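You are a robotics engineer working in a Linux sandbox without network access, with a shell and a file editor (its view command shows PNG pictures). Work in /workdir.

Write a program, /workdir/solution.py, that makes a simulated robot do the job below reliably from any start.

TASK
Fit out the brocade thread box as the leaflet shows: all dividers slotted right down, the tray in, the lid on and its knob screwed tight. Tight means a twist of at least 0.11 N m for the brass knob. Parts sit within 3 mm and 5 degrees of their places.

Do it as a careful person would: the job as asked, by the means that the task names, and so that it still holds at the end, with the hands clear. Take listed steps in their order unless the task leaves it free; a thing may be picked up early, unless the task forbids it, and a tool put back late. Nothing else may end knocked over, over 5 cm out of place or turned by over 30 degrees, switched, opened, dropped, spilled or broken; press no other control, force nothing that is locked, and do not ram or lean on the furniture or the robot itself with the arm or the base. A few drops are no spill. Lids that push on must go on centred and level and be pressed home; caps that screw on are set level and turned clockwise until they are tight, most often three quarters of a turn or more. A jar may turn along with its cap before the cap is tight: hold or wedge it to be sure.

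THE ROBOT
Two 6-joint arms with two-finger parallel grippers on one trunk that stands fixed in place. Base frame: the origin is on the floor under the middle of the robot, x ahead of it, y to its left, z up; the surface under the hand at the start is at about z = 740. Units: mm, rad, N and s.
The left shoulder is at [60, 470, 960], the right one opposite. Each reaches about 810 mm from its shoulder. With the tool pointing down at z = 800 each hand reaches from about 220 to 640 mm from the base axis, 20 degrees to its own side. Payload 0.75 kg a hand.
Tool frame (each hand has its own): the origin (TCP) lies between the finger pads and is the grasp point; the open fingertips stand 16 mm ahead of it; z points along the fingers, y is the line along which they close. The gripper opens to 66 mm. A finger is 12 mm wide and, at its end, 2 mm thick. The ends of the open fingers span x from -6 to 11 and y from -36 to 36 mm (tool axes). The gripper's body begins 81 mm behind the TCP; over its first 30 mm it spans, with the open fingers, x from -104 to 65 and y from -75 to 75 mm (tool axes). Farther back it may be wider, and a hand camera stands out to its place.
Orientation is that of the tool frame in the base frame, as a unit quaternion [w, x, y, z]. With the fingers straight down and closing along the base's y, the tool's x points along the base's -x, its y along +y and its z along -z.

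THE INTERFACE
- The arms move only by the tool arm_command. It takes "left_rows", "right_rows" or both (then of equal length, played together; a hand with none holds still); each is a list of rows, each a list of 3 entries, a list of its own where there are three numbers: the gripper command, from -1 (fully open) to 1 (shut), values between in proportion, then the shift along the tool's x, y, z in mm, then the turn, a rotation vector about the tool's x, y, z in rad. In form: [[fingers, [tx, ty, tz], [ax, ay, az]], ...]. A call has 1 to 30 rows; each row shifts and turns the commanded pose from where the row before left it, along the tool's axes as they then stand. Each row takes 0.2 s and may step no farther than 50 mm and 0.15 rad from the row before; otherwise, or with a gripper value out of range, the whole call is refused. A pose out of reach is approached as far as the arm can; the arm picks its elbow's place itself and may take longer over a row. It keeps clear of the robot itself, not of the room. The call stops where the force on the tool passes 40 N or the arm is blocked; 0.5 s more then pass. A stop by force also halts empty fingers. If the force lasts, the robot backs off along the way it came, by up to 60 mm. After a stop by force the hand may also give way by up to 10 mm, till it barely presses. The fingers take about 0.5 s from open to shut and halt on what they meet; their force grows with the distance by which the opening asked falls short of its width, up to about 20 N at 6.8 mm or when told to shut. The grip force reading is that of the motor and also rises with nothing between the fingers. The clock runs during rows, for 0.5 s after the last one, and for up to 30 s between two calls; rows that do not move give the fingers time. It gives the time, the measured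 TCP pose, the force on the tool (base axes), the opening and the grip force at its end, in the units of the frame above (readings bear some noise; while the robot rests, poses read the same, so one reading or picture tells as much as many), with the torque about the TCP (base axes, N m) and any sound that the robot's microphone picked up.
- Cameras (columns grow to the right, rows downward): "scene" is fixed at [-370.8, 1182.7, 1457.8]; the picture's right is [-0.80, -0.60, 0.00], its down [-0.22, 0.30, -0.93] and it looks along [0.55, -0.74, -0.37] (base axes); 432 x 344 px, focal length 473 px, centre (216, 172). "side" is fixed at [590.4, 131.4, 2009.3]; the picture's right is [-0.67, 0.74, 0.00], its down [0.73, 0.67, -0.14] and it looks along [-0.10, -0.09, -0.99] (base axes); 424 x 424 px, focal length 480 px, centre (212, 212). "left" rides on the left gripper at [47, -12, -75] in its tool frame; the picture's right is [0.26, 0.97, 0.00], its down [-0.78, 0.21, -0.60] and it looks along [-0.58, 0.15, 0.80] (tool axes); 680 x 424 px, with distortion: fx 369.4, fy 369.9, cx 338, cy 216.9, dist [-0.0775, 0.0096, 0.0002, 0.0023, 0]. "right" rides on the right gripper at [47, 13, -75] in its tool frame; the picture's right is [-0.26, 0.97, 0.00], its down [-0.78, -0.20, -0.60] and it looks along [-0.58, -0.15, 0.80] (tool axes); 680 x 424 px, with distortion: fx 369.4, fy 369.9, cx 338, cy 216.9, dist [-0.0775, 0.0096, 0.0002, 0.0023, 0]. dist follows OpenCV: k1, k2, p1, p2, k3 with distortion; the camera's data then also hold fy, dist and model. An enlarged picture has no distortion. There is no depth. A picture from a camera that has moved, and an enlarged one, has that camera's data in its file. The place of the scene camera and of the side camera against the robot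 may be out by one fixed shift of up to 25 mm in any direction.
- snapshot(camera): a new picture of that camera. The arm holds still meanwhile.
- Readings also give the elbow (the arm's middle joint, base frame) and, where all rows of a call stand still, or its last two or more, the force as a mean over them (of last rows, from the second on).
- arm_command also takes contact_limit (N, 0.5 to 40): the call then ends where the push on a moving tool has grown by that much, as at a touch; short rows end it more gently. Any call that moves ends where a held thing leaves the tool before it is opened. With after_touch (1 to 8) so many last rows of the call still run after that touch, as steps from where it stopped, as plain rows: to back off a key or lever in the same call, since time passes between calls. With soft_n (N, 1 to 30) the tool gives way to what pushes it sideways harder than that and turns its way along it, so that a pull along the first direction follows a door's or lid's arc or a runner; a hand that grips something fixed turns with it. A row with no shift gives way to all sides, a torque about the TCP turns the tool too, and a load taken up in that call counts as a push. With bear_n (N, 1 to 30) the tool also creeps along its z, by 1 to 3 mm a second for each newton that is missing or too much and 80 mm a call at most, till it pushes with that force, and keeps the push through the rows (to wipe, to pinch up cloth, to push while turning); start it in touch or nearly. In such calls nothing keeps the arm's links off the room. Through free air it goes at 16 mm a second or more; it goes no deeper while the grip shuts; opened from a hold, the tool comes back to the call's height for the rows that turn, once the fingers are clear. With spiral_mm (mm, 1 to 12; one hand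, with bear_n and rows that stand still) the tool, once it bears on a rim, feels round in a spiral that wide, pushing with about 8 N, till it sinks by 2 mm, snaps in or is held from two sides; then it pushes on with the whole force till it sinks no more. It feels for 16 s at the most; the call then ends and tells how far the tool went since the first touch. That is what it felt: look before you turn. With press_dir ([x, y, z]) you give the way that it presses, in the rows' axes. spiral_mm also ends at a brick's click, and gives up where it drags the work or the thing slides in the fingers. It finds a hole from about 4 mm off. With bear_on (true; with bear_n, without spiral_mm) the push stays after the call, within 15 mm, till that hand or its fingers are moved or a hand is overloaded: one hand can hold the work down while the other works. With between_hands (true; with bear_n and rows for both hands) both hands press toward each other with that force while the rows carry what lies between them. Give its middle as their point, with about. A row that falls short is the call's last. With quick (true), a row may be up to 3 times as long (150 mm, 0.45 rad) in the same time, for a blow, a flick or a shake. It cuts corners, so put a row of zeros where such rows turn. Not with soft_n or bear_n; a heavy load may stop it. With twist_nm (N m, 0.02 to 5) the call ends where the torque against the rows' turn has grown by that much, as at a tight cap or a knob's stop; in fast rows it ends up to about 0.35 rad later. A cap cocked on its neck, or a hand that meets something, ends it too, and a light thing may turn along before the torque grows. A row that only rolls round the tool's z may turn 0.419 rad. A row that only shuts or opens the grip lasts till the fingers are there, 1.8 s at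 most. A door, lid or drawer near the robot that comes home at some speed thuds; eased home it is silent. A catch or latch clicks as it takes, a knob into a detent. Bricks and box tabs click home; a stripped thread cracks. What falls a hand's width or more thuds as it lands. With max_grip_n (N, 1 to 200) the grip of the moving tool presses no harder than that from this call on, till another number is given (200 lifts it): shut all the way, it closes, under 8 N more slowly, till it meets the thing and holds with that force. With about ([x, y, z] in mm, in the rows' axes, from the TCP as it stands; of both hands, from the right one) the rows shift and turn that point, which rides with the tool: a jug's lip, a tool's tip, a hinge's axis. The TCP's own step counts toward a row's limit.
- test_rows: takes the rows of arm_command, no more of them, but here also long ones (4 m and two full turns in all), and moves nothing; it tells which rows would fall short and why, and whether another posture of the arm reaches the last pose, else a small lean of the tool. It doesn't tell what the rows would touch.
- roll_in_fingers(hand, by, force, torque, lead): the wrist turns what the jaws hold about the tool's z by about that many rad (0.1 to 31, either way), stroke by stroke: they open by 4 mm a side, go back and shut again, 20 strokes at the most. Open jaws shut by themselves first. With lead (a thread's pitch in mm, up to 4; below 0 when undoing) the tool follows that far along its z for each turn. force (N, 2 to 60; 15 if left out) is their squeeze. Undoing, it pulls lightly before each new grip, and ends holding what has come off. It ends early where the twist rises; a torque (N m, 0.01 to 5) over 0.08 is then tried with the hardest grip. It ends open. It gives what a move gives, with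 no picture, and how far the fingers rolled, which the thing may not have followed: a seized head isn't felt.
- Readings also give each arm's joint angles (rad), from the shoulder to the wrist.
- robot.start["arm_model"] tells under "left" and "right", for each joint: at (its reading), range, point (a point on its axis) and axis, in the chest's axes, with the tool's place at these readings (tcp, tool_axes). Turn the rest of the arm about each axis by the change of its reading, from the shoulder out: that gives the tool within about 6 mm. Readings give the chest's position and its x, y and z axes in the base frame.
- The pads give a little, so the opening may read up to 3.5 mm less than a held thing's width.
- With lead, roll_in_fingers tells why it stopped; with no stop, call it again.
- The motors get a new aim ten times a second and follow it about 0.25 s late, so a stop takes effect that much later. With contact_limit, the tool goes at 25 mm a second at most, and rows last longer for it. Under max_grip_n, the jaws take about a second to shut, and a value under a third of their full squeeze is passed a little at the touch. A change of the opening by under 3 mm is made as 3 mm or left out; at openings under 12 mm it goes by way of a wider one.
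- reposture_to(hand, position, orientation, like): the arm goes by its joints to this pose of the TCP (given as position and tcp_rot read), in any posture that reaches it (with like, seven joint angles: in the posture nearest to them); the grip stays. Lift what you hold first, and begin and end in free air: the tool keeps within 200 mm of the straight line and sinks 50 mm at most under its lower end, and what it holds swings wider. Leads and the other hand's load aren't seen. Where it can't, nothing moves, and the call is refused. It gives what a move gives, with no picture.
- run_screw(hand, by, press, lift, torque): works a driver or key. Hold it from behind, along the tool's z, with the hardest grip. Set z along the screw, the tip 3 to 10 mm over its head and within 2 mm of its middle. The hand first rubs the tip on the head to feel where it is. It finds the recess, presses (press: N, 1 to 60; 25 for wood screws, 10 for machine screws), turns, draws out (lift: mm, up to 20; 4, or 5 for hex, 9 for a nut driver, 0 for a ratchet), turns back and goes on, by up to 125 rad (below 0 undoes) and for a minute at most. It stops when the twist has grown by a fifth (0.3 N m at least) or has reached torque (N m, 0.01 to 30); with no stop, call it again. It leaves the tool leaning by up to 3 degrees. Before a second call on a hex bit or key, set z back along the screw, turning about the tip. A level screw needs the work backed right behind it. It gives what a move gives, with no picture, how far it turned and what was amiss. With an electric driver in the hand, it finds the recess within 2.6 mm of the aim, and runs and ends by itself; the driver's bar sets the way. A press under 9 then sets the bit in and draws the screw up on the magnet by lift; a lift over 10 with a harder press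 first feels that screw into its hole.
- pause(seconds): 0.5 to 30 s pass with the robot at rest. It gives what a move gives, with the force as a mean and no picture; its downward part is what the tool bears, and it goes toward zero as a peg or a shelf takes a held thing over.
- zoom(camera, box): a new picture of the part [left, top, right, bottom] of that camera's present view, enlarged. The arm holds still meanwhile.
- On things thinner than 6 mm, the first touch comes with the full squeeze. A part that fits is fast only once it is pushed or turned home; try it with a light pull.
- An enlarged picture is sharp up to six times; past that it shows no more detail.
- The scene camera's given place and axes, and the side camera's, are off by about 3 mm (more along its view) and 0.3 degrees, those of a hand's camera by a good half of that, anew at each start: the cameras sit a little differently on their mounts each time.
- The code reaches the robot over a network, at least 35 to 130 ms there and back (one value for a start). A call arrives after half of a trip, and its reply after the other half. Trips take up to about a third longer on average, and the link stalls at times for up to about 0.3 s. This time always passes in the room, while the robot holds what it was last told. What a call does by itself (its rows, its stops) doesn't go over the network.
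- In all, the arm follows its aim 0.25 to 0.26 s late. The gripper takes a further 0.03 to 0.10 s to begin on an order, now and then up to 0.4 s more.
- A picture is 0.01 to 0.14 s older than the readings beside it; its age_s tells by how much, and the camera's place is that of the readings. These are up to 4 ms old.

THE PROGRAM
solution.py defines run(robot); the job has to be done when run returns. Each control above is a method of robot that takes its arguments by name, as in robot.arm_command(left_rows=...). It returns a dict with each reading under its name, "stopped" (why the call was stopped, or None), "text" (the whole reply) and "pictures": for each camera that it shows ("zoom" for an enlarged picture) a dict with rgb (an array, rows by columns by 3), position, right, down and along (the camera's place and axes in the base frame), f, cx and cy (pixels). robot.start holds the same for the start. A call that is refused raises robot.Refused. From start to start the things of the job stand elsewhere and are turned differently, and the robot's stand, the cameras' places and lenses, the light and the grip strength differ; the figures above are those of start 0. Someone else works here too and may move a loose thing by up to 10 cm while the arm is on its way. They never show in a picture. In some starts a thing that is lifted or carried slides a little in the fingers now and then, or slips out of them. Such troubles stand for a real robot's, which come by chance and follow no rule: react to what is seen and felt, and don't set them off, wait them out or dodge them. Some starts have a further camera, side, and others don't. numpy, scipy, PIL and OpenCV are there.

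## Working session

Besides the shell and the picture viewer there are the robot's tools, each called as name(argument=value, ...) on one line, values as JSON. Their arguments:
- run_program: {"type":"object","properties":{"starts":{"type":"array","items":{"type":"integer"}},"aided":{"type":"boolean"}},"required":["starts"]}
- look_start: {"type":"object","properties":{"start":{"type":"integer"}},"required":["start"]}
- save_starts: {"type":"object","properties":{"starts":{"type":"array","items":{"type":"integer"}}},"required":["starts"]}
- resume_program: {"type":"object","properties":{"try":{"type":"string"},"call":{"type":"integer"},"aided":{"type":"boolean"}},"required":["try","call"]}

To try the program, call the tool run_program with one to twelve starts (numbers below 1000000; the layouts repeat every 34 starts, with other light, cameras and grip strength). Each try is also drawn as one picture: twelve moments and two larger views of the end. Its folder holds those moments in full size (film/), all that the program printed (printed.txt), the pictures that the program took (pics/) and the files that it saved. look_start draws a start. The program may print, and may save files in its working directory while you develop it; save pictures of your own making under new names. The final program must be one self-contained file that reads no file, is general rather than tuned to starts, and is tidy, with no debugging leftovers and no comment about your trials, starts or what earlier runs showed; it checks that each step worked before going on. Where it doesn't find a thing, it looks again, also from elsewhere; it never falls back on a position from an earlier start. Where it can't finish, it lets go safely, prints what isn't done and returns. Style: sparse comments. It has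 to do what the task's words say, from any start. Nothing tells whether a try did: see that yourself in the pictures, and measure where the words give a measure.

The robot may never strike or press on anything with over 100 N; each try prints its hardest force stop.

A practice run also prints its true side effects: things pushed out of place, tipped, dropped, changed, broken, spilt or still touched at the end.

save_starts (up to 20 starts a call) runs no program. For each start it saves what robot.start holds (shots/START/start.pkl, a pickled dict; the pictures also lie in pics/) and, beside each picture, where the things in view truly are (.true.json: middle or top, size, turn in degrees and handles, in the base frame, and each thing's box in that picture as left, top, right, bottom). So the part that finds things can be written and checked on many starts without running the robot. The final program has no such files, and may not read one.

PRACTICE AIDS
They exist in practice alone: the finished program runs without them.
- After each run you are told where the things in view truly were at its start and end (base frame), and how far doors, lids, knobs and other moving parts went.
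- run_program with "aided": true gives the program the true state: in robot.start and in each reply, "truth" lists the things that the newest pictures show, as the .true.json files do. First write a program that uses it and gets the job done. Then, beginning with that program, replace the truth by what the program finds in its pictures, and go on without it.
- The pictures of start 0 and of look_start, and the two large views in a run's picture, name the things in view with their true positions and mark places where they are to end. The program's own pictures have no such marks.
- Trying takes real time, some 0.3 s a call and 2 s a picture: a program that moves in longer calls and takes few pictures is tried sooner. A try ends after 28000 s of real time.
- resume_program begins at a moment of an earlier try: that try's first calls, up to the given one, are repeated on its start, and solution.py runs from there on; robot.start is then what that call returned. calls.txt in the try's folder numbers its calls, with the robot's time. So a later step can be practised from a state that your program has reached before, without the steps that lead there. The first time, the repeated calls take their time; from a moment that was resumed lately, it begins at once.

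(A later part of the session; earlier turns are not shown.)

```bash
cd /workdir && cp -r src src_v13 && cat src/a_geom.py src/b_shapes.py src/c_vision.py
```

```text
"""Fits out the brocade thread box: dividers, tray, lid and knob, in the leaflet's order."""
from copy import copy
from functools import cache
from itertools import islice, product

import cv2
import numpy as np
from scipy.optimize import least_squares, linear_sum_assignment
from scipy.spatial.transform import Rotation

UP = np.array([0., 0., 1.])
HANDS = ('left', 'right')


# ---------------------------------------------------------------- geometry

def unit(v):
    v = np.asarray(v, float)
    return v / np.maximum(np.linalg.norm(v, axis=-1, keepdims=True), 1e-9)


def wrap(angle, period=2 * np.pi):
    return (angle + period / 2) % period - period / 2


def rot(v):
    return cv2.Rodrigues(np.asarray(v, float))[0]


def rotvec(R):
    return Rotation.from_matrix(R).as_rotvec()


def square(axes):
    """The rotation whose columns are nearest to these three axes."""
    u, _, v = np.linalg.svd(np.array(axes, float).T)
    return u @ v


def pose(p=(0, 0, 0), R=None):
    T = np.eye(4)
    T[:3, 3] = p
    if R is not None:
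        T[:3, :3] = R
    return T


def shifted(T, shifts):
    poses = np.tile(T, (len(shifts), 1, 1))
    poses[:, :3, 3] += shifts
    return poses


def about(point, turn):
    return pose(point, rot(turn)) @ pose(-np.asarray(point, float))


def turned(p, yaw):
    return pose(p, rot([0, 0, yaw]))


def inv(T):
    return pose(-T[:3, :3].T @ T[:3, 3], T[:3, :3].T)


def apply(T, P):
    return np.asarray(P, float) @ T[:3, :3].T + T[:3, 3]


def yaw_of(T):
    return np.arctan2(T[1, 0], T[0, 0])


def nudge(T, d):
    """T shifted by d[:3] and turned by d[3:], both in its own axes."""
    return T @ pose(d[:3], rot(d[3:]))


def offset(A, B):
    """The d for which nudge(A, d) is B."""
    D = inv(A) @ B
    return np.r_[D[:3, 3], rotvec(D[:3, :3])]


def raised(T, dz):
    return pose((0, 0, dz)) @ T


def backed(T, distance):
    return T @ pose((0, 0, -distance))


def between(A, B, s):
    R = A[:3, :3]
    return pose(A[:3, 3] + s * (B[:3, 3] - A[:3, 3]), R @ rot(s * rotvec(R.T @ B[:3, :3])))


def pointing(yaw, lean=0., tip=0.):
    """Tool axes for fingers that point down and lean toward yaw; tip leans them along their closing line."""
    return rot([0, 0, yaw]) @ np.diag([-1., 1., -1.]) @ rot([0, -lean, 0]) @ rot([tip, 0, 0])


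def spread(mm, deg):
    """Covariance of a pose from its standard deviations."""
    return np.diag(np.r_[np.ones(3) * mm, np.radians(np.ones(3) * deg)] ** 2)


def carried(cov, M):
    """The covariance of T @ M, given that of T."""
    A = np.zeros((6, 6))
    A[:3, :3] = A[3:, 3:] = M[:3, :3].T
    A[:3, 3:] = M[:3, :3].T @ np.cross(np.eye(3), M[:3, 3]).T
    return A @ cov @ A.T


# ---------------------------------------------------------------- the parts

BOX = np.array([200., 140., 78.])
WALL, FLOOR, LEDGE, LINER = 5., 4., 44., 5.
TRAY = np.array([188., 128., 26.])
TRAY_WALL, TRAY_FLOOR, SPINE_TOP = 3., 3., 25.
CARD, SLOT, MOUTH, CORNER = 3., 3.8, 2.5, 4.
LID, PLUG, STUD = np.array([206., 146., 10.]), 6., 10.
KNOB, NECK = (26., 18.), 6.
# The tilts in degrees at which the knob can come to rest.
KNOB_RESTS = {'knob': 0, 'tipped knob': 44, 'sideways knob': 90, 'upturned knob': 180}
RAIL, RAILS_AT, RACK_SLOTS = (12., 320., 12.), (-38., 38.), np.arange(-140., 141., 40.)
LONG_AT, CROSS_AT = (-21.5, 21.5), (-47., 0., 47.)
SPOKES = np.array([rot([0, 0, np.pi * i / 12])[:, 0] for i in range(24)])
# The knob's neck and head, each a stack of rings.
KNOB_BODY = [np.vstack([r * SPOKES + z * UP for r, z in rings])
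             for rings in (((8.1, 0), (8.1, 4)), ((8.1, 4), (13, 5.8), (13, 16.2), (7, 17.5), (0, 18)))]
BRIGHT = unit([1, 1, 1])
HUES = {'long': unit([1, -.7, -.3]), 'cross': unit([-1, .6, .4]), 'low': unit([.7, .3, -1]), 'tray': unit([-1, 0, 1])}


class Shape:
    """Edges of a part as points, each with the two faces that meet there, and the blocks that hide them."""

    def __init__(self, hue=None, creases=.5, dark=False):
        self.hue, self.creases, self.dark, self.rows, self.blocks = hue, creases, dark, [], []

    def edge(self, a, b, n1, n2, convex=True, key=None, step=4., weight=1., tinted=True):
        a, b, n1, n2 = (np.array(v, float) for v in (a, b, n1, n2))
        t = unit(b - a)
        into = unit(np.cross(n1, t))
        into *= np.sign(into @ n2) * (-1 if convex else 1)
        n = max(1, int(np.linalg.norm(b - a) / step + .47))
        key = np.zeros(3) if key is None else key
        hue = self.hue if tinted and self.hue is not None else np.zeros(3)
        for s in (np.arange(n) + .5) / n:
            self.rows.append(np.r_[a + s * (b - a), t, n1, n2, into, key, hue, weight])

    def ring(self, hx, hy, z, n1, outward, **more):
        for sx, sy in ((1, 0), (-1, 0), (0, 1), (0, -1)):
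            c, d = np.array([sx * hx, sy * hy, z]), np.array([abs(sy) * hx, abs(sx) * hy, 0])
            self.edge(c - d, c + d, n1, (sx * outward, sy * outward, 0), **more)

    def posts(self, hx, hy, z0, z1, convex=True, **more):
        s = 1 if convex else -1
        for sx in (-1, 1):
            for sy in (-1, 1):
                self.edge((sx * hx, sy * hy, z0), (sx * hx, sy * hy, z1), (s * sx, 0, 0), (0, s * sy, 0), convex, **more)

    def block(self, lo, hi):
        self.blocks.append(np.sort([lo, hi], axis=0))

    def shell(self, size, wall, floor):
        hx, hy, h = size[0] / 2, size[1] / 2, size[2]
        self.block((-hx, -hy, 0), (hx, hy, floor))
        for s in (-1, 1):
            self.block((s * hx, -hy, 0), (s * (hx - wall), hy, h))
            self.block((-hx, s * hy, 0), (hx, s * (hy - wall), h))

    def card(self, length, z0, z1, slots, depth, corner):
        """An upright card along x; slots are cut from above if depth > 0, else from below."""
        h = length / 2

        def side(z, d):
            line = [(-h + corner, z)]
            for x in slots if d else ():
                m = np.sign(d) * MOUTH
                line += [(x - SLOT / 2 - MOUTH, z), (x - SLOT / 2, z - m), (x - SLOT / 2, z - d),
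                         (x + SLOT / 2, z - d), (x + SLOT / 2, z - m), (x + SLOT / 2 + MOUTH, z)]
            return line + [(h - corner, z)]
        loop = (side(z0, min(depth, 0)) + [(h, z0 + corner), (h, z1 - corner)]
                + side(z1, max(depth, 0))[::-1] + [(-h, z1 - corner), (-h, z0 + corner)])
        for (xa, za), (xb, zb) in zip(loop, loop[1:] + loop[:1]):
            if np.hypot(xb - xa, zb - za) < 4.5:
                continue
            n = unit([zb - za, 0, xa - xb])
            for s in (-1, 1):
                y = s * CARD / 2
                self.edge((xa, y, za), (xb, y, zb), n, (0, s, 0), key=BRIGHT if n[2] > .9 else None,
                          step=4. if abs(n[2]) > .9 else 2.5)
        self.block((-h, -CARD / 2, z0), (h, CARD / 2, z1))

    def done(self):
        r = np.array(self.rows)
        self.points, self.tangents, self.n1, self.n2, self.into, self.keys, self.hues = np.split(r[:, :21], 7, axis=1)
        self.weights = r[:, 21]
        self.blocks = np.array(self.blocks, float)
        lo, hi = self.points.min(0), self.points.max(0)
        self.corners = np.array([(x, y, z) for x in (lo[0], hi[0]) for y in (lo[1], hi[1]) for z in (lo[2], hi[2])])
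        self.middle = (lo + hi) / 2
        return self


def box_shape():
    s = Shape()
    hx, hy, h = BOX[0] / 2, BOX[1] / 2, BOX[2]
    ix, iy = hx - WALL, hy - WALL
    s.ring(hx, hy, h, UP, 1, key=BRIGHT, step=5.)
    s.ring(ix, iy, h, UP, -1, key=BRIGHT, step=5.)
    s.ring(hx, hy, 0, -UP, 1, step=10., weight=.5)
    s.posts(hx, hy, 0, h, step=8.)
    s.shell(BOX, WALL, FLOOR)
    for e in (-1, 1):
        x = e * (ix - LINER)
        cuts = (-iy - SLOT / 2,) + LONG_AT + (iy + SLOT / 2,)
        for a, b in zip(cuts, cuts[1:]):
            s.edge((x, a + 5, LEDGE), (x, b - 5, LEDGE), UP, (-e, 0, 0), key=BRIGHT, step=6.)
            s.edge((e * ix, a + 5, LEDGE), (e * ix, b - 5, LEDGE), UP, (-e, 0, 0), False, key=BRIGHT, step=6.)
            s.block((x, a + SLOT / 2, 0), (e * ix, b - SLOT / 2, LEDGE))
        for y in LONG_AT:
            for d in (-1, 1):
                s.edge((x, y + d * SLOT / 2, FLOOR + 6), (x, y + d * SLOT / 2, LEDGE - 4), (-e, 0, 0), (0, -d, 0), step=5.)
    return s.done()


def tray_shape():
    s = Shape(HUES['tray'])
    hx, hy, h = TRAY[0] / 2, TRAY[1] / 2, TRAY[2]
    s.ring(hx, hy, h, UP, 1, key=BRIGHT, step=5.)
    s.ring(hx - TRAY_WALL, hy - TRAY_WALL, h, UP, -1, key=BRIGHT, step=5.)
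    s.ring(hx - TRAY_WALL, hy - TRAY_WALL, TRAY_FLOOR, UP, -1, convex=False, key=BRIGHT, step=8., weight=.7)
    s.ring(hx, hy, 0, -UP, 1, step=8., weight=.7, tinted=False)
    s.posts(hx, hy, 0, h, tinted=False)
    s.shell(TRAY, TRAY_WALL, TRAY_FLOOR)
    s.card(TRAY[0] - 2 * TRAY_WALL, TRAY_FLOOR, SPINE_TOP, CROSS_AT, 11., CORNER)
    return s.done()


def lid_shape():
    s = Shape(-BRIGHT, creases=0., dark=True)
    hx, hy = LID[:2] / 2 - .2
    s.ring(hx, hy, LID[2], UP, 1, step=5.)
    s.ring(hx, hy, PLUG, -UP, 1, step=5., weight=.3)
    s.block((-hx, -hy, PLUG), (hx, hy, LID[2]))
    return s.done()


def knob_shape():
    """The room that the knob takes up, however it rests."""
    s, r = Shape(), KNOB[0] / 2
    s.ring(r, r, KNOB[1], UP, 1)
    s.posts(r, r, 0, KNOB[1])
    s.block((-.7 * r, -.7 * r, 0), (.7 * r, .7 * r, KNOB[1]))
    return s.done()


def toppled(tilt):
    """The knob's pose at that tilt, in a level frame on the ground under the middle of its head."""
    T = pose(R=rot([0, np.radians(tilt), 0])) @ pose((0, 0, -(NECK + KNOB[1]) / 2))
    return raised(T, -apply(T, np.vstack(KNOB_BODY))[:, 2].min())


def rack_shape():
    s = Shape(-BRIGHT)
    ends = np.r_[-RAIL[1] / 2, np.repeat(RACK_SLOTS, 2) + np.tile([-2, 2], len(RACK_SLOTS)), RAIL[1] / 2]
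    w, h = RAIL[0] / 2, RAIL[2]
    for x, (a, b) in product(RAILS_AT, ends.reshape(-1, 2)):
        for e, y in ((-1, a), (1, b)):
            s.edge((x + e * w, a, h), (x + e * w, b, h), UP, (e, 0, 0), key=BRIGHT, step=7.)
            s.edge((x + e * w, a, 0), (x + e * w, b, 0), -UP, (e, 0, 0), step=12., weight=.4)
            if abs(y) == RAIL[1] / 2:
                s.edge((x - w, y, h), (x + w, y, h), UP, (0, e, 0), key=BRIGHT, step=2.)
        s.block((x - w, a, 0), (x + w, b, h))
    return s.done()


def fingers_shape():
    """The outline of the open fingertips as their own hand's camera sees it, in the tool's frame."""
    s = Shape(-BRIGHT)
    for e in (-1, 1):
        s.edge((8, 33 * e, 15.85), (0, 33 * e, 15.9), (0, -e, 0), UP, step=.7)
        s.edge((8.65, 35 * e, 14), (15.45, 50 * e, -20), (1, 0, .3), (-.5, e, .5), step=2.4)
    s.block((-6, -36, 0), (-5, -35, 1))
    return s.done()


def divider_shape(kind):
    s = Shape(HUES[kind])
    length, height, slots, depth = DIVIDERS[kind]
    s.card(length, 0., height, slots, depth, CORNER)
    return s.done()


DIVIDERS = {'long': (189., 40., CROSS_AT, 20.), 'cross': (129., 40., LONG_AT, -20.), 'low': (121., 22., (0.,), -11.)}
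SHAPES = {'fingers': fingers_shape(), 'box': box_shape(), 'tray': tray_shape(), 'lid': lid_shape(), 'knob': knob_shape(),
          'rack': rack_shape(), **{kind: divider_shape(kind) for kind in DIVIDERS}}

# The solid parts of a hand that holds something thin, in the tool's frame.
GRIPPER = np.array([[(-9, -9, -8), (11, 9, 17)], [(-16, -22, -40), (20, 22, -8)], [(-22, -35, -60), (24, 35, -40)],
                    [(-28, -45, -81), (30, 45, -60)], [(-104, -75, -220), (65, 75, -81)]], float)


# ---------------------------------------------------------------- vision

# What the left hand's fingers cover of its own camera's view, at unit distance; the right hand is its mirror image.
OPEN_FINGERS = ([(-1.1, -.28), (-.29, -.35), (-.28, -.2), (-.74, .7), (-1.1, .7)],
                [(.3, -.19), (1.1, .2), (1.1, .7), (.4, .7), (.25, -.08)])
SHUT_FINGERS = ([(.02, -.26), (-.62, -.14), (-.78, .3), (-1., .7), (1.1, .7), (.86, .1), (.48, .03)],)


class View:
    """A picture with its camera's pose T; hidden marks the pixels that the hand's own fingers cover."""

    def __init__(self, pic):
        self.rgb = np.asarray(pic['rgb'], np.float32)
        self.h, self.w = self.rgb.shape[:2]
        self.f = np.array([pic['f'], pic.get('fy', pic['f'])], float)
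        self.c = np.array([pic['cx'], pic['cy']], float) - .5
        self.dist = np.array(pic.get('dist', np.zeros(5)), float)
        self.T = pose(pic['position'], square([pic['right'], pic['down'], pic['along']]))
        self.hidden = np.zeros((self.h, self.w), np.uint8)
        self.smooth = cv2.GaussianBlur(self.rgb, (0, 0), .7)
        self.light = np.percentile(self.rgb[::4, ::4].mean(2), 85)
        self.maps = {}

    def hide_fingers(self, hand, opening):
        for outline in (OPEN_FINGERS if opening > 8 else ()) + (SHUT_FINGERS if opening < 60 else ()):
            corners = np.array(outline) * [100 if hand == 'left' else -100, 100]
            cv2.fillPoly(self.hidden, [np.int32(self.pixels(np.c_[corners, np.full(len(corners), 100.)]))], 1)

    def pixels(self, C):
        """Pixels of points given in the camera's frame."""
        n = np.clip(C[..., :2] / np.maximum(C[..., 2:], 1.), -1.8, 1.8)
        if self.dist.any():
            k1, k2, p1, p2, k3 = self.dist
            x, y = n[..., 0], n[..., 1]
            r = x * x + y * y
            n = np.stack([x * k + 2 * p1 * x * y + p2 * (r + 2 * x * x), y * k + p1 * (r + 2 * y * y) + 2 * p2 * x * y], -1)
        return n * self.f + self.c

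    def project(self, P):
        return self.pixels(apply(inv(self.T), P))

    def on_plane(self, uv, z):
        K = np.array([[self.f[0], 0, self.c[0]], [0, self.f[1], self.c[1]], [0, 0, 1]])
        n = cv2.undistortPoints(np.asarray(uv, float).reshape(-1, 1, 2), K, self.dist)[:, 0]
        d = np.c_[n, np.ones(len(n))] @ self.T[:3, :3].T
        return self.T[:3, 3] + d * ((z - self.T[2, 3]) / np.minimum(d[:, 2:], -1e-3))

    def clear(self, uv, margin=3):
        x, y = np.round(uv[..., 0]).astype(int), np.round(uv[..., 1]).astype(int)
        ok = (x >= margin) & (x < self.w - margin) & (y >= margin) & (y < self.h - margin)
        return ok & (self.hidden[np.clip(y, 0, self.h - 1), np.clip(x, 0, self.w - 1)] == 0)


def blocked(eye, P, blocks, slack=.4):
    """Which of the points P lie behind one of the blocks, seen from eye."""
    d = eye - P
    d = np.where(np.abs(d) < 1e-9, 1e-9, d)[:, None]
    a, b = (blocks[:, 0] + slack - P[:, None]) / d, (blocks[:, 1] - slack - P[:, None]) / d
    near, far = np.minimum(a, b).max(2), np.maximum(a, b).min(2)
    return ((near < far) & (far > 0) & (near < 1)).any(1)


def showing(shape, eye):
    """Which of a shape's edge points show from an eye in its frame, and how squarely their two faces look at it."""
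    look = unit(eye - shape.points)
    c1, c2 = (shape.n1 * look).sum(1), (shape.n2 * look).sum(1)
    ok = (np.maximum(c1, c2) > 0) & (np.abs((shape.tangents * look).sum(1)) < .97)
    if not shape.creases:
        ok &= np.minimum(c1, c2) <= 0
    return ok & ~blocked(eye, shape.points, shape.blocks), c1, c2


class Edges:
    """The edge points of a shape at pose T that a view should show; others are (blocks, pose) that may hide them."""

    def __init__(self, view, shape, T, others=()):
        ok, c1, c2 = showing(shape, apply(inv(T), view.T[:3, 3]))
        M = inv(view.T) @ T
        C = apply(M, shape.points)
        ok &= (C[:, 2] > 20) & view.clear(view.pixels(C))
        for blocks, U in others:
            ok &= ~blocked(apply(inv(U), view.T[:3, 3]), apply(inv(U) @ T, shape.points), blocks)
        P, c1, c2 = shape.points[ok], c1[ok], c2[ok]
        self.view, self.points, self.weights, self.dark = view, P, shape.weights[ok], shape.dark

        def px(Q):
            return view.pixels(apply(M, Q))
        self.uv = px(P)
        self.along = unit(px(P + .1 * shape.tangents[ok]) - self.uv)
        normal = self.along[:, ::-1] * [1, -1]
        # Normals point toward the first face if it shows, else toward the part.
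        toward = np.where((c1 > 0)[:, None], shape.into[ok], -shape.n1[ok])
        self.normal = normal * np.where((normal * (px(P + .1 * toward) - self.uv)).sum(1) < 0, -1, 1)[:, None]
        crease = (c1 > 0) & (c2 > 0)
        self.keys = np.where(crease[:, None], shape.keys[ok], shape.hues[ok])
        self.weights = self.weights * np.where(crease & ~shape.keys[ok].any(1), shape.creases, 1.)
        moves = [np.broadcast_to(e, P.shape) for e in np.eye(3)] + [np.cross(e, P) for e in np.eye(3)]
        self.J = np.stack([((px(P + 1e-3 * m) - self.uv) * self.normal).sum(1) * 1e3 for m in moves], 1)

    def profiles(self, reach):
        """Edge strength along each normal, -reach to reach pixels: on a scale up to 1, and as plain slope."""
        steps = np.arange(-reach - 1, reach + 2)
        at = (self.uv[:, None] + steps[:, None] * self.normal[:, None]).astype(np.float32)
        line = 0
        for k in (-3, -1.5, 0, 1.5, 3):
            m = at + (k * self.along[:, None]).astype(np.float32)
            line = line + cv2.remap(self.view.smooth, m[..., 0], m[..., 1], cv2.INTER_LINEAR, borderMode=cv2.BORDER_REPLICATE) / 5
        slope = line[:, 2:] - line[:, :-2]
        g = slope / (line[:, 1:-1] + 25)
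        size = np.linalg.norm(g, axis=2)
        lean = (g * self.keys[:, None]).sum(2)
        size = np.where(self.keys.any(1)[:, None], np.clip(4 * lean, 0, size), size)
        size *= self.view.clear(at[:, 1:-1], 1)
        strength = size ** 2 / (size ** 2 + .12 ** 2)
        if self.dark:
            # A glint or the pattern on a dark part has more dark beyond it; its outline has not.
            gray = np.pad(line.mean(2), ((0, 0), (3, 0)), 'edge')
            beyond = np.minimum(np.minimum(gray[:, :-5], gray[:, 1:-4]), gray[:, 2:-3])
            strength *= np.clip(beyond / self.view.light * 3 - .8, 0, 1)
        return strength, np.linalg.norm(slope, axis=2) * (size > .06)


class Fit:
    def __init__(self, T, cov, score=0., count=0, shown=0):
        self.T, self.cov, self.score, self.count, self.shown = T, cov, score, count, shown

    def good(self, score=.5, count=40):
        return self.score >= score and self.count >= count


def peaks(slope):
    """Local maxima of the profiles, with their fractional offsets."""
    a, b, c = slope[:, :-2], slope[:, 1:-1], slope[:, 2:]
    top = (b > a) & (b >= c) & (b > 0)
    fraction = np.clip(.5 * (a - c) / np.minimum(a - 2 * b + c, -1e-6), -.5, .5)
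    return np.pad(top, ((0, 0), (1, 1))), np.pad(fraction, ((0, 0), (1, 1)))


def vote(sets, centre, cov, rng):
    """The pose step, drawn from about centre, that puts most edge points on edges."""
    J = np.vstack([e.J for e in sets])
    w = np.concatenate([e.weights for e in sets])
    reach = int(np.clip(np.percentile(np.abs(J @ centre) + 3 * np.sqrt(((J @ cov) * J).sum(1)), 90), 5, 70))
    got = [e.profiles(reach) for e in sets]
    marks = np.pad(np.vstack([s * peaks(p)[0] for s, p in got]), ((0, 0), (12, 12)))
    rows, info = np.arange(len(J)), np.linalg.inv(cov)
    mean, now = centre, cov
    for _ in range(9):
        blur = float(np.clip(.35 * np.median(np.sqrt(((J @ now) * J).sum(1))), .9, 5))
        field = marks.copy()
        for k in range(1, int(2.5 * blur) + 1):
            near = np.exp(-.5 * (k / blur) ** 2) * marks
            field[:, k:] = np.maximum(field[:, k:], near[:, :-k])
            field[:, :-k] = np.maximum(field[:, :-k], near[:, k:])
        D = mean + rng.standard_normal((700, 6)) @ np.linalg.cholesky(now).T
        at = np.clip(np.rint(D @ J.T).astype(int) + reach + 12, 0, field.shape[1] - 1)
        score = field[rows, at] @ w / w.sum() - .002 * (((D - centre) @ info) * (D - centre)).sum(1)
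        best = D[np.argsort(-score)[:35]]
        mean, now = best.mean(0), 1.3 * np.cov(best.T) + .05 * now
    return mean


def fit(views, shape, T0, cov, others=(), tries=2):
    """Fits a shape's pose to the views, given that it lies at T0 with that covariance."""
    rng = np.random.default_rng(0)
    best, info = Fit(T0, cov), np.linalg.inv(cov)

    def edges(T):
        sets = [Edges(v, shape, T, others) for v in views]
        return [e for e in sets if len(e.uv)]
    for _ in range(tries):
        T = T0
        for scale in (1., .15):
            sets = edges(T)
            if sum(len(e.uv) for e in sets) < 12:
                return best
            T = nudge(T, vote(sets, np.zeros(6), cov * scale, rng))
        result = None
        for gate in (3., 2., 1.5, 1.2, 1.2):
            sets = edges(T)
            if not sets:
                break
            J = np.vstack([e.J for e in sets])
            w = np.concatenate([e.weights for e in sets])
            strength, slope = (np.vstack(x) for x in zip(*[e.profiles(5) for e in sets]))
            top, frac = peaks(slope)
            where = np.arange(-5, 6) + frac
            scale = np.concatenate([np.full(len(e.uv), np.clip(e.view.f[0] / 900, 1, 1.6)) for e in sets])[:, None]
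            merit = top * strength * np.exp(-.5 * (where / (gate * scale)) ** 2)
            rows, k = np.arange(len(J)), merit.argmax(1)
            miss, merit = where[rows, k], merit[rows, k]
            W = w * merit / 1.5 ** 2
            H = (J.T * W) @ J + info
            T = nudge(T, np.linalg.solve(H, J.T @ (W * miss) + info @ offset(T, T0)))
            result = Fit(T, np.linalg.inv(H), float(w @ merit / w.sum()), int((merit > .3).sum()), len(merit))
        if result and result.score > best.score:
            best = result
        if best.score > .75:
            break
    return best


def edge_maps(view, slack):
    """Edge strength in eight directions, widened by slack pixels."""
    if slack not in view.maps:
        log = np.log(view.smooth + 25)
        gx, gy = cv2.Sobel(log, -1, 1, 0) / 4, cv2.Sobel(log, -1, 0, 1) / 4
        full = np.sqrt((gx * gx + gy * gy).sum(2)) + 1e-6
        maps = []
        for a in np.arange(8) * np.pi / 8:
            g = np.linalg.norm(gx * np.float32(np.cos(a)) + gy * np.float32(np.sin(a)), axis=2)
            m = (g * g / (g * g + .15 ** 2) * (g > .95 * full) * (view.hidden == 0)).astype(np.float32)
            m = cv2.dilate(cv2.blur(m, (3, 3)), np.ones((slack, slack), np.uint8))
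            m = cv2.GaussianBlur(m, (0, 0), slack / 3)
            maps.append(m - .7 * cv2.blur(m, (8 * slack, 8 * slack)))
        view.maps[slack] = np.array(maps)
    return view.maps[slack]


def sweep(view, shape, spots, turns, slack, lie=np.eye(4)):
    """The poses, among the spots and turns, at which the shape's edges best meet the picture's; best first."""
    spots = spots[view.clear(view.project(spots + shape.middle), -60)]
    tiles = np.floor(spots[:, :2] / 130) @ [1, 100]
    maps, found = edge_maps(view, slack), []
    for tile, turn in product(np.unique(tiles), turns):
        shifts = spots[tiles == tile]
        T = turned(shifts.mean(0), turn) @ lie
        keep = np.flatnonzero(showing(shape, apply(inv(T), view.T[:3, 3]))[0])
        keep = keep[::max(1, len(keep) // 80)]
        P, w = apply(T, shape.points[keep]), shape.weights[keep]
        d = view.project(P + shape.tangents[keep] @ T[:3, :3].T) - view.project(P)
        way = np.rint(np.arctan2(d[:, 0], -d[:, 1]) * 8 / np.pi).astype(int) % 8
        uv = view.project(P + (shifts - shifts.mean(0))[:, None])
        x, y = np.clip(np.rint(uv), 0, [view.w - 1, view.h - 1]).astype(int).transpose(2, 0, 1)
        score = (maps[way, y, x] * view.clear(uv)) @ w / w.sum()
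        found += [(score[i], shifts[i], turn) for i in np.argsort(-score)[:40 // len(turns) + 1]]
    poses = []
    for _, p, turn in sorted(found, key=lambda f: -f[0]):
        if all(np.linalg.norm(p - T[:3, 3]) > 18 or abs(wrap(turn - yaw_of(T), np.pi)) > .2 for T in poses):
            poses.append(turned(p, turn))
            yield poses[-1] @ lie


def tint(view, shape, T):
    """How a shape at T differs from the ground around it, as the logarithm of the ratio of their colours."""
    rng = np.random.default_rng(0)
    blocks = shape.blocks[rng.integers(len(shape.blocks), size=300)]
    inner = blocks[:, 0] + (blocks[:, 1] - blocks[:, 0]) * rng.uniform(.15, .85, (300, 3))
    around = unit(rng.normal(size=(300, 3)) * [1, 1, 0]) * (np.abs(shape.corners[0, :2]).max() + rng.uniform(15, 60, (300, 1)))
    colours = []
    for P in (inner, around):
        uv = view.project(apply(T, P))
        x, y = np.rint(uv[view.clear(uv)]).astype(int).T
        if len(x) < 30:
            return np.zeros(3)
        colours.append(np.log(view.smooth[y, x] + 8))
    bright = colours[1].sum(1) >= np.percentile(colours[1].sum(1), 50)
    return np.median(colours[0], axis=0) - np.median(colours[1][bright], axis=0)


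def yellowness(view):
    """Over 1.3 on brass, but for its glints, and under 1 on the brocade and the wood."""
    log = np.log(view.smooth + 4)
    return (log[..., :2].mean(2) - log[..., 2]) * (view.hidden == 0)


def brass_spots(view):
    """The pixels at which a wide view looks most like brass, likeliest first."""
    yellow = cv2.GaussianBlur(np.clip(yellowness(view), .6, 1.7), (0, 0), 2.5)
    y, x = np.nonzero((yellow == cv2.dilate(yellow, np.ones((25, 25), np.uint8))) & (yellow > 1.15))
    return np.c_[x, y][np.argsort(-yellow[y, x])]


def brass_patches(view, p):
    """The brass nearest to a knob at p in a close view, with glints filled in and thin parts taken off; scant, then ample."""
    def outlines(mask):
        return cv2.findContours(cv2.morphologyEx(mask, cv2.MORPH_CLOSE, disc), cv2.RETR_EXTERNAL, cv2.CHAIN_APPROX_NONE)[0]

    def filled(shapes):
        return cv2.drawContours(np.zeros_like(view.hidden), shapes, -1, 1, -1)
    n = int(7 * view.f[0] / np.linalg.norm(view.T[:3, 3] - p)) | 1
    disc, aim = cv2.getStructuringElement(cv2.MORPH_ELLIPSE, (n, n)), view.project(p + KNOB[1] / 2 * UP).tolist()
    red = view.smooth[..., 0]
    for least in (np.interp(red, (15, 45), (.95, 1.15)), .85):
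        found = outlines(cv2.medianBlur(np.uint8(yellowness(view) > least), 7))
        found = sorted(found, key=lambda o: cv2.pointPolygonTest(o, aim, True) + cv2.contourArea(o) ** .5)[-1:]
        glints = filled([cv2.convexHull(o) for o in found]) & (red > 220)
        yield cv2.morphologyEx(filled(outlines(filled(found) | glints)), cv2.MORPH_OPEN, disc)


def cover(view, patch, T, tilt):
    """How well a knob at that tilt covers a patch once its level frame T is moved onto it, and that frame."""
    def figure():
        mask = np.zeros_like(patch)
        for piece in KNOB_BODY:
            cv2.fillConvexPoly(mask, cv2.convexHull(np.int32(view.project(apply(T @ toppled(tilt), piece)).round())), 1)
        return mask
    for _ in range(2):
        moments = [cv2.moments(mask, True) for mask in (figure(), patch)]
        if not all(m['m00'] for m in moments):
            return 0., T
        a, b = view.on_plane([(m['m10'] / m['m00'], m['m01'] / m['m00']) for m in moments], T[2, 3] + KNOB[1] / 2)
        T = pose(b - a) @ T
    mask = figure()
    return (mask & patch).sum() / (mask | patch).sum(), T


def match_knob(views, T, rest, turns):
    """How well a knob that rests that way near T covers the brass in the views at the best of the turns, and its pose."""
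    patches, tilt, options = [list(brass_patches(view, T[:3, 3])) for view in views], KNOB_RESTS[rest], []
    for turn in np.radians(turns if tilt % 180 else [0]):
        fits = [max((cover(view, patch, T @ turned((0, 0, 0), turn), tilt) for patch in both), key=lambda f: f[0])
                for view, both in zip(views, patches)]
        options.append([np.mean(values, 0) for values in zip(*fits)])
    return max(options, key=lambda o: o[0])


def bore(view, p):
    """How much darker than all around it the darkest hole near p is, as the logarithm of their ratio."""
    spots = p + np.array([(x, y, 0) for x, y in product(range(-4, 5), repeat=2)])
    uv = view.project(spots[:, None, None] + np.array([1.5 * SPOKES, 5.2 * SPOKES]))
    x, y = np.clip(np.rint(uv), 0, [view.w - 1, view.h - 1]).astype(int).transpose(3, 2, 1, 0)
    hole, around = np.log(view.smooth[y, x, 0] + 8).transpose(1, 0, 2)
    return (around.min(0) - hole.max(0)).max()


def slotted(view, kind, T):
    """How much a divider at T differs in colour from its own face where its slots should be."""
    _, height, slots, depth = DIVIDERS[kind]
    P = np.array([(x, 0, height * (depth > 0) - depth * s) for x in slots for s in np.linspace(.3, .8, 6)])
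    uv = view.project(apply(T, [P, P + (8, 0, 0), P - (8, 0, 0)]))
    x, y = np.clip(np.rint(uv), 0, [view.w - 1, view.h - 1]).astype(int).transpose(2, 0, 1)
    slot, *beside = np.log(view.smooth[y, x] + 8)
    return np.linalg.norm(slot - beside, axis=2).min(0).mean()
```

```bash
cd /workdir && cat src/d_arm.py
```

```text
# ---------------------------------------------------------------- the arms

JOINTS = [0, 1, 3, 4, 5, 6]
FRICTION = np.array([3, 15, -10, 5, 6, 3]) * 1e-3
REACH, HAND, OPEN, WRIST, TOUCH = 597., 200., 66., 2.8, 6.
# Likely size of the unknowns: six joint offsets, four joints' bend under weight, the camera's shift and turn.
ERRORS = np.r_[np.radians([.7, .7, .9, 2., 1.3, 3.5, .4, .4, .4, .4]), .4, .4, .4, np.radians([.2, .2, .2])]


class Trouble(Exception):
    """A step didn't work."""


class Lost(Trouble):
    """A part isn't where it was thought to be."""


class Slipped(Lost):
    """A part has left the fingers."""


class Arm:
    """Poses are true ones: the readings corrected by the errors that calibration finds."""

    def __init__(self, robot, name):
        start, model = robot.start, robot.start['arm_model'][name]
        chest = pose(start['chest position'], square(start['chest axes']))
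        self.robot, self.name = robot, name
        self.side = 1 if name == 'left' else -1
        self.zero, self.limits = (np.array(model[k], float)[JOINTS] for k in ('at', 'range'))
        self.points = apply(chest, np.array(model['point'])[JOINTS])
        self.axes = unit(np.array(model['axis'])[JOINTS] @ chest[:3, :3].T)
        self.shoulder = self.points[1]
        self.home = chest @ pose(model['tcp'], square(model['tool_axes']))
        self.errors = np.zeros(len(ERRORS))
        self.q, self.goal, self.aim = self.zero, self.zero, self.home
        self.droop = np.zeros(6)
        self.width, self.load, self.mate, self.gentle = OPEN, None, None, False
        self.read(start)
        self.lens = View(start['pictures'][name])
        self.mount = inv(self.chain(self.q)[0]) @ self.lens.T

    def chain(self, q):
        """The tool's pose as it would be read at these joint angles, and its Jacobian."""
        R, p, J = np.eye(3), np.zeros(3), np.zeros((6, 6))
        for i, (point, axis) in enumerate(zip(self.points, self.axes)):
            J[i, :3], J[i, 3:] = R @ point + p, R @ axis
            R = R @ rot(axis * (q[i] - self.zero[i]))
            p = J[i, :3] - R @ point
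        T = pose(p, R) @ self.home
        J[:, :3] = np.cross(J[:, 3:], T[:3, 3] - J[:, :3])
        return T, J.T

    def solve(self, T, q):
        for _ in range(40):
            F, J = self.chain(q)
            miss = np.r_[T[:3, 3] - F[:3, 3], HAND * rotvec(T[:3, :3] @ F[:3, :3].T)]
            if np.abs(miss).max() < .01:
                return q
            J[3:] *= HAND
            step = np.linalg.solve(J.T @ J + 4 * np.eye(6), J.T @ miss)
            q = q + step * min(1, .4 / np.abs(step).max())
        return None

    def bend(self, q, errors=None):
        errors = self.errors if errors is None else errors
        return errors[:6] + np.r_[0, errors[6:10] * self.chain(q)[1][2, 1:5] / [500, 300, 200, 200], 0]

    def tool(self, q=None, errors=None):
        q = self.q if q is None else q
        return self.chain(q + self.bend(q, errors))[0]

    @property
    def T(self):
        return self.tool()

    def camera(self, q, errors=None):
        return nudge(self.tool(q, errors) @ self.mount, (self.errors if errors is None else errors)[10:])

    def stretch(self, T):
        """How far the wrist is from the shoulder, plus what the shoulder's limit costs when the wrist is low."""
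        out = T[..., :3, 3] - HAND * T[..., :3, 2] - self.shoulder
        return np.linalg.norm(out, axis=-1) + np.clip(3 - out[..., 2] / 4.2, 0, 30)

    def wrist_bend(self, T):
        """The angle between forearm and tool; the wrist works badly when it is nearly straight."""
        out = T[..., :3, 3] - HAND * T[..., :3, 2] - self.shoulder
        way = unit(out)
        along = np.minimum(np.linalg.norm(out, axis=-1, keepdims=True) / (REACH + 9), 1)
        forearm = along * way - np.sqrt(1 - along ** 2) * unit(UP - way * way[..., 2:])
        return np.arccos(np.clip((forearm * T[..., :3, 2]).sum(-1), -1, 1))

    def strain(self, T, lift):
        """How ill it suits the arm to be at these poses and as much above them; infinite where it can't."""
        far = np.maximum(self.stretch(T), self.stretch(raised(T, lift)))
        out = T[..., :2, 3] - self.shoulder[:2]
        twist = np.degrees(np.abs(wrap(np.arctan2(-T[..., 0, 1], T[..., 1, 1]) - np.arctan2(out[..., 1], out[..., 0]))))
        bend = self.wrist_bend(T)
        cost = np.maximum(far - 555, 0) ** 2 / 80 + twist / 16 + 25 * np.maximum(.7 - bend, 0)
        return np.where((far < REACH - 2) & (twist < 125) & (bend > .42), cost, np.inf)

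    def unease(self, T):
        """The strain at poses in which the hand leans far, with what leaning across the arm's plane adds."""
        across = unit(np.cross(UP, T[..., :3, 3] - self.shoulder))
        awry = (T[..., :3, 2] * across).sum(-1) ** 2 + (1 + T[..., 2, 2]) ** 2 + np.maximum(.9 - self.wrist_bend(T), 0)
        return self.strain(T, 0) + 40 * awry

    def joints(self, T, near=None):
        """The joint readings at which the tool is at T, or None."""
        if self.stretch(T) > REACH + 6:
            return None
        if near is None:
            out = T[:3, 3] - HAND * T[:3, 2] - self.shoulder
            way = np.arctan2(out[1], out[0])
            near = np.array([-self.side * way, .4, 1.2, 0, 1.3, self.side * wrap(np.arctan2(-T[0, 1], T[1, 1]) - way)])
        q = self.solve(T, near)
        if q is None:
            return None
        q = q - self.bend(q - self.bend(q))
        q[5] = wrap(q[5])
        fine = (q > self.limits[:, 0] + .01).all() and (q < self.limits[:, 1] - .01).all()
        return q if fine and q[2] > .2 and q[4] > .3 and abs(q[3]) < 1.9 else None

    def can(self, *poses):
        return all(self.joints(T) is not None for T in poses)

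    def drawn_in(self, T, margin=8.):
        """T, moved level toward the shoulder as far as is needed to reach it."""
        inward = unit((self.shoulder - T[:3, 3] + HAND * T[:3, 2]) * [1, 1, 0])
        for _ in range(4):
            T = pose(inward * max(self.stretch(T) - REACH + margin, 0)) @ T
        return T

    def read(self, reply):
        w, x, y, z = reply[self.name + '_tcp_rot']
        T = pose(reply[self.name + '_position'], Rotation.from_quat([x, y, z, w]).as_matrix())
        coarse = np.array(reply[self.name + '_joint angles'], float)[JOINTS]
        q = self.solve(T, coarse)
        self.q = coarse if q is None else q
        self.opening, self.force = reply[self.name + '_opening'], np.array(reply[self.name + '_force'])
        self.twist = reply[self.name + '_ft_torque'][2]

    def rebase(self):
        """Takes the present pose as the commanded one, after a call that the robot has cut short or steered itself."""
        self.goal, self.aim = self.q, self.chain(self.q)[0]

    def rows(self, rows, **options):
        grip = 1 - 2 * self.width / OPEN
        rows = [[grip, np.asarray(d[:3], float).tolist(), np.asarray(d[3:], float).tolist()] for d in rows]
        reply = self.robot.arm_command(**{self.name + '_rows': rows}, **options)
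        self.read(reply)
        if self.load and not self.holds(self.load):
            self.load = None
            self.rebase()
            raise Slipped(f'a part slipped out of the {self.name} hand')
        return reply

    def holds(self, width):
        return -min(.65 * width, 3.6) < self.opening - width < 2

    def follow(self, path, **options):
        """Runs through these joint readings, one a row. Returns why it was stopped, if it was."""
        poses = [self.aim]
        for q in path:
            A, B = poses[-1], self.chain(q - self.droop)[0]
            d = offset(A, B)
            n = int(max(np.linalg.norm(d[:3]) / 49, np.linalg.norm(d[3:]) / .148)) + 1
            poses += [between(A, B, (i + 1) / n) for i in range(n)]
        rows = [offset(A, B) for A, B in zip(poses, poses[1:])]
        self.goal, self.aim = path[-1], poses[-1]
        for i in range(0, len(rows), 30):
            stopped = self.rows(rows[i:i + 30], **options)['stopped']
            if stopped:
                self.rebase()
                return stopped
        return None

    def travel(self, *poses):
        """Goes through free air, by the joints, by way of these poses."""
        path = [self.goal]
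        for T in poses:
            a, b = path[-1], self.joints(T)
            if b is None:
                raise Trouble(f'the {self.name} arm has no posture for a pose')
            marks = [self.chain(a + s * (b - a))[0] for s in np.linspace(0, 1, 9)]
            steps = np.array([offset(A, B) for A, B in zip(marks, marks[1:])])
            shift, turn = np.linalg.norm(steps.reshape(-1, 2, 3), axis=2).max(0)
            n = int(8 * max(shift / 32, turn / .11)) + 2
            s = np.arange(1, n + 1) / n
            path += [a + t * (b - a) for t in s - np.sin(2 * np.pi * s) / 20]
        stopped = self.follow(path[1:] + path[-1:])
        if stopped:
            raise Trouble(f'the {self.name} arm was stopped: {stopped}')

    def line(self, T, pace):
        A = self.tool(self.goal)
        d = offset(A, T)
        n = int(max(np.linalg.norm(d[:3]), 200 * np.linalg.norm(d[3:])) / pace) + 1
        path = [self.goal]
        for i in range(n):
            path.append(self.joints(between(A, T, (i + 1) / n), path[-1]))
            if path[-1] is None:
                raise Trouble(f'a pose is beyond the reach of the {self.name} arm')
        return path[1:]

    def glide(self, T, pace=10., shake=1., rest=8, **options):
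        """Goes straight to T. A tremble about as large as the joints' friction keeps them from lagging."""
        path = self.line(T, pace)
        sizes = np.r_[np.full(len(path), shake), np.linspace(1.2, .7, rest) * shake]
        path += path[-1:] * rest
        sizes *= (-1) ** (np.arange(len(sizes))[::-1] // 2)
        path = [q + FRICTION * size for q, size in zip(path, sizes)] + path[-1:]
        return self.follow(path, **options)

    def settle(self, T, pace=10., within=(1., 1., 2., .5, .5, .5), tries=3, frame=None):
        """Glides to T and learns how far the joints droop there, till the frame is within so many mm and degrees.

        Returns False if the hand has come down on something."""
        frame = pose(T[:3, 3]) if frame is None else frame
        for i in range(tries):
            if self.glide(T, pace, 1.2) or self.force[2] > TOUCH:
                return False
            miss = offset(frame, self.T @ inv(T) @ frame)
            good = (np.abs(np.r_[miss[:3], np.degrees(miss[3:])]) < within).all()
            log('   settle', i, showd(miss), self.force)  #dev
            self.droop = self.droop + (self.q - self.goal) * (.25 if good else (.75, .5, .35)[min(i, 2)])
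            if good:
                break
        return True

    def rub(self, force, shift=(0, 0, 0), rows=8, **options):
        """Bears straight down with that force while the tool is shifted."""
        R = self.aim[:3, :3]
        self.rows([np.r_[R.T @ shift / rows, 0, 0, 0]] * rows, bear_n=force, press_dir=(-R[2]).tolist(), **options)
        self.rebase()

    def roll(self, angle, rate=.4, sink=0., **options):
        """Turns the tool about its own axis, clockwise for fingers that point down. Returns why it was stopped."""
        n = int(abs(angle) / rate) + 1
        stopped = self.rows([[0, 0, sink / n, 0, 0, angle / n]] * n, **options)['stopped']
        self.goal, self.aim = self.goal - np.eye(6)[5] * self.side * angle, nudge(self.aim, [0, 0, sink, 0, 0, angle])
        if stopped or 'bear_n' in options:
            self.rebase()
        return stopped

    def wind(self, angle):
        """Rolls the wrist to that angle from its middle."""
        self.roll(self.side * self.goal[5] + angle)

    def grip(self, width, gentle=False):
        options = {'max_grip_n': 5 if gentle else 200} if gentle != self.gentle else {}
        self.width, self.load, self.gentle = width, None, gentle
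        self.rows([np.zeros(6)], **options)

    def look(self, points=None):
        """A picture from this hand once it has come to rest, enlarged about the points if there are any."""
        reply = self.robot.pause(seconds=.6)
        for arm in (self, self.mate):
            arm.read(reply)
        if points is None:
            return self.view(self.robot.snapshot(camera=self.name))
        uv = self.lens.pixels(apply(inv(self.camera(self.q)), points))
        size = np.array([self.lens.w, self.lens.h])
        half = size / 2 * np.clip(((uv.max(0) - uv.min(0) + 30) / size).max(), .2, 1)
        middle = np.clip((uv.max(0) + uv.min(0)) / 2, half, size - half)
        return self.view(self.robot.zoom(camera=self.name, box=np.r_[middle - half, middle + half].tolist()))

    def view(self, reply):
        view = View(next(iter(reply['pictures'].values())))
        view.q, view.T, view.other = self.q, self.camera(self.q), self.mate.T
        view.hide_fingers(self.name, self.opening)
        return view

    def find_mount(self, views):
        """Learns from the fingertips in its pictures how the camera truly sits on the hand."""
        views = [copy(v) for v in views]
        for v in views:
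            v.T, v.hidden = self.mount, np.zeros_like(v.hidden)
        found = fit(views, SHAPES['fingers'], pose(), carried(spread(2., .17), inv(self.mount)), tries=3)
        if found.good(.5):
            self.mount = inv(found.T) @ self.mount

    def viewpoint(self, target, azimuth, elevation, distance, roll=0.):
        """The tool pose from which the camera sees the target between the fingertips; azimuth is that of the sight line."""
        R = pointing(azimuth, np.radians(67) - elevation) @ rot([self.side * .12, 0, 0])
        ray = rot([0, 0, azimuth]) @ [np.cos(elevation), 0, -np.sin(elevation)]
        R = rot(ray * roll) @ R
        return pose(target - distance * ray - R @ self.mount[:3, 3], R)

    def bearing(self, p):
        return np.arctan2(p[1] - self.shoulder[1], p[0] - self.shoulder[0])
```

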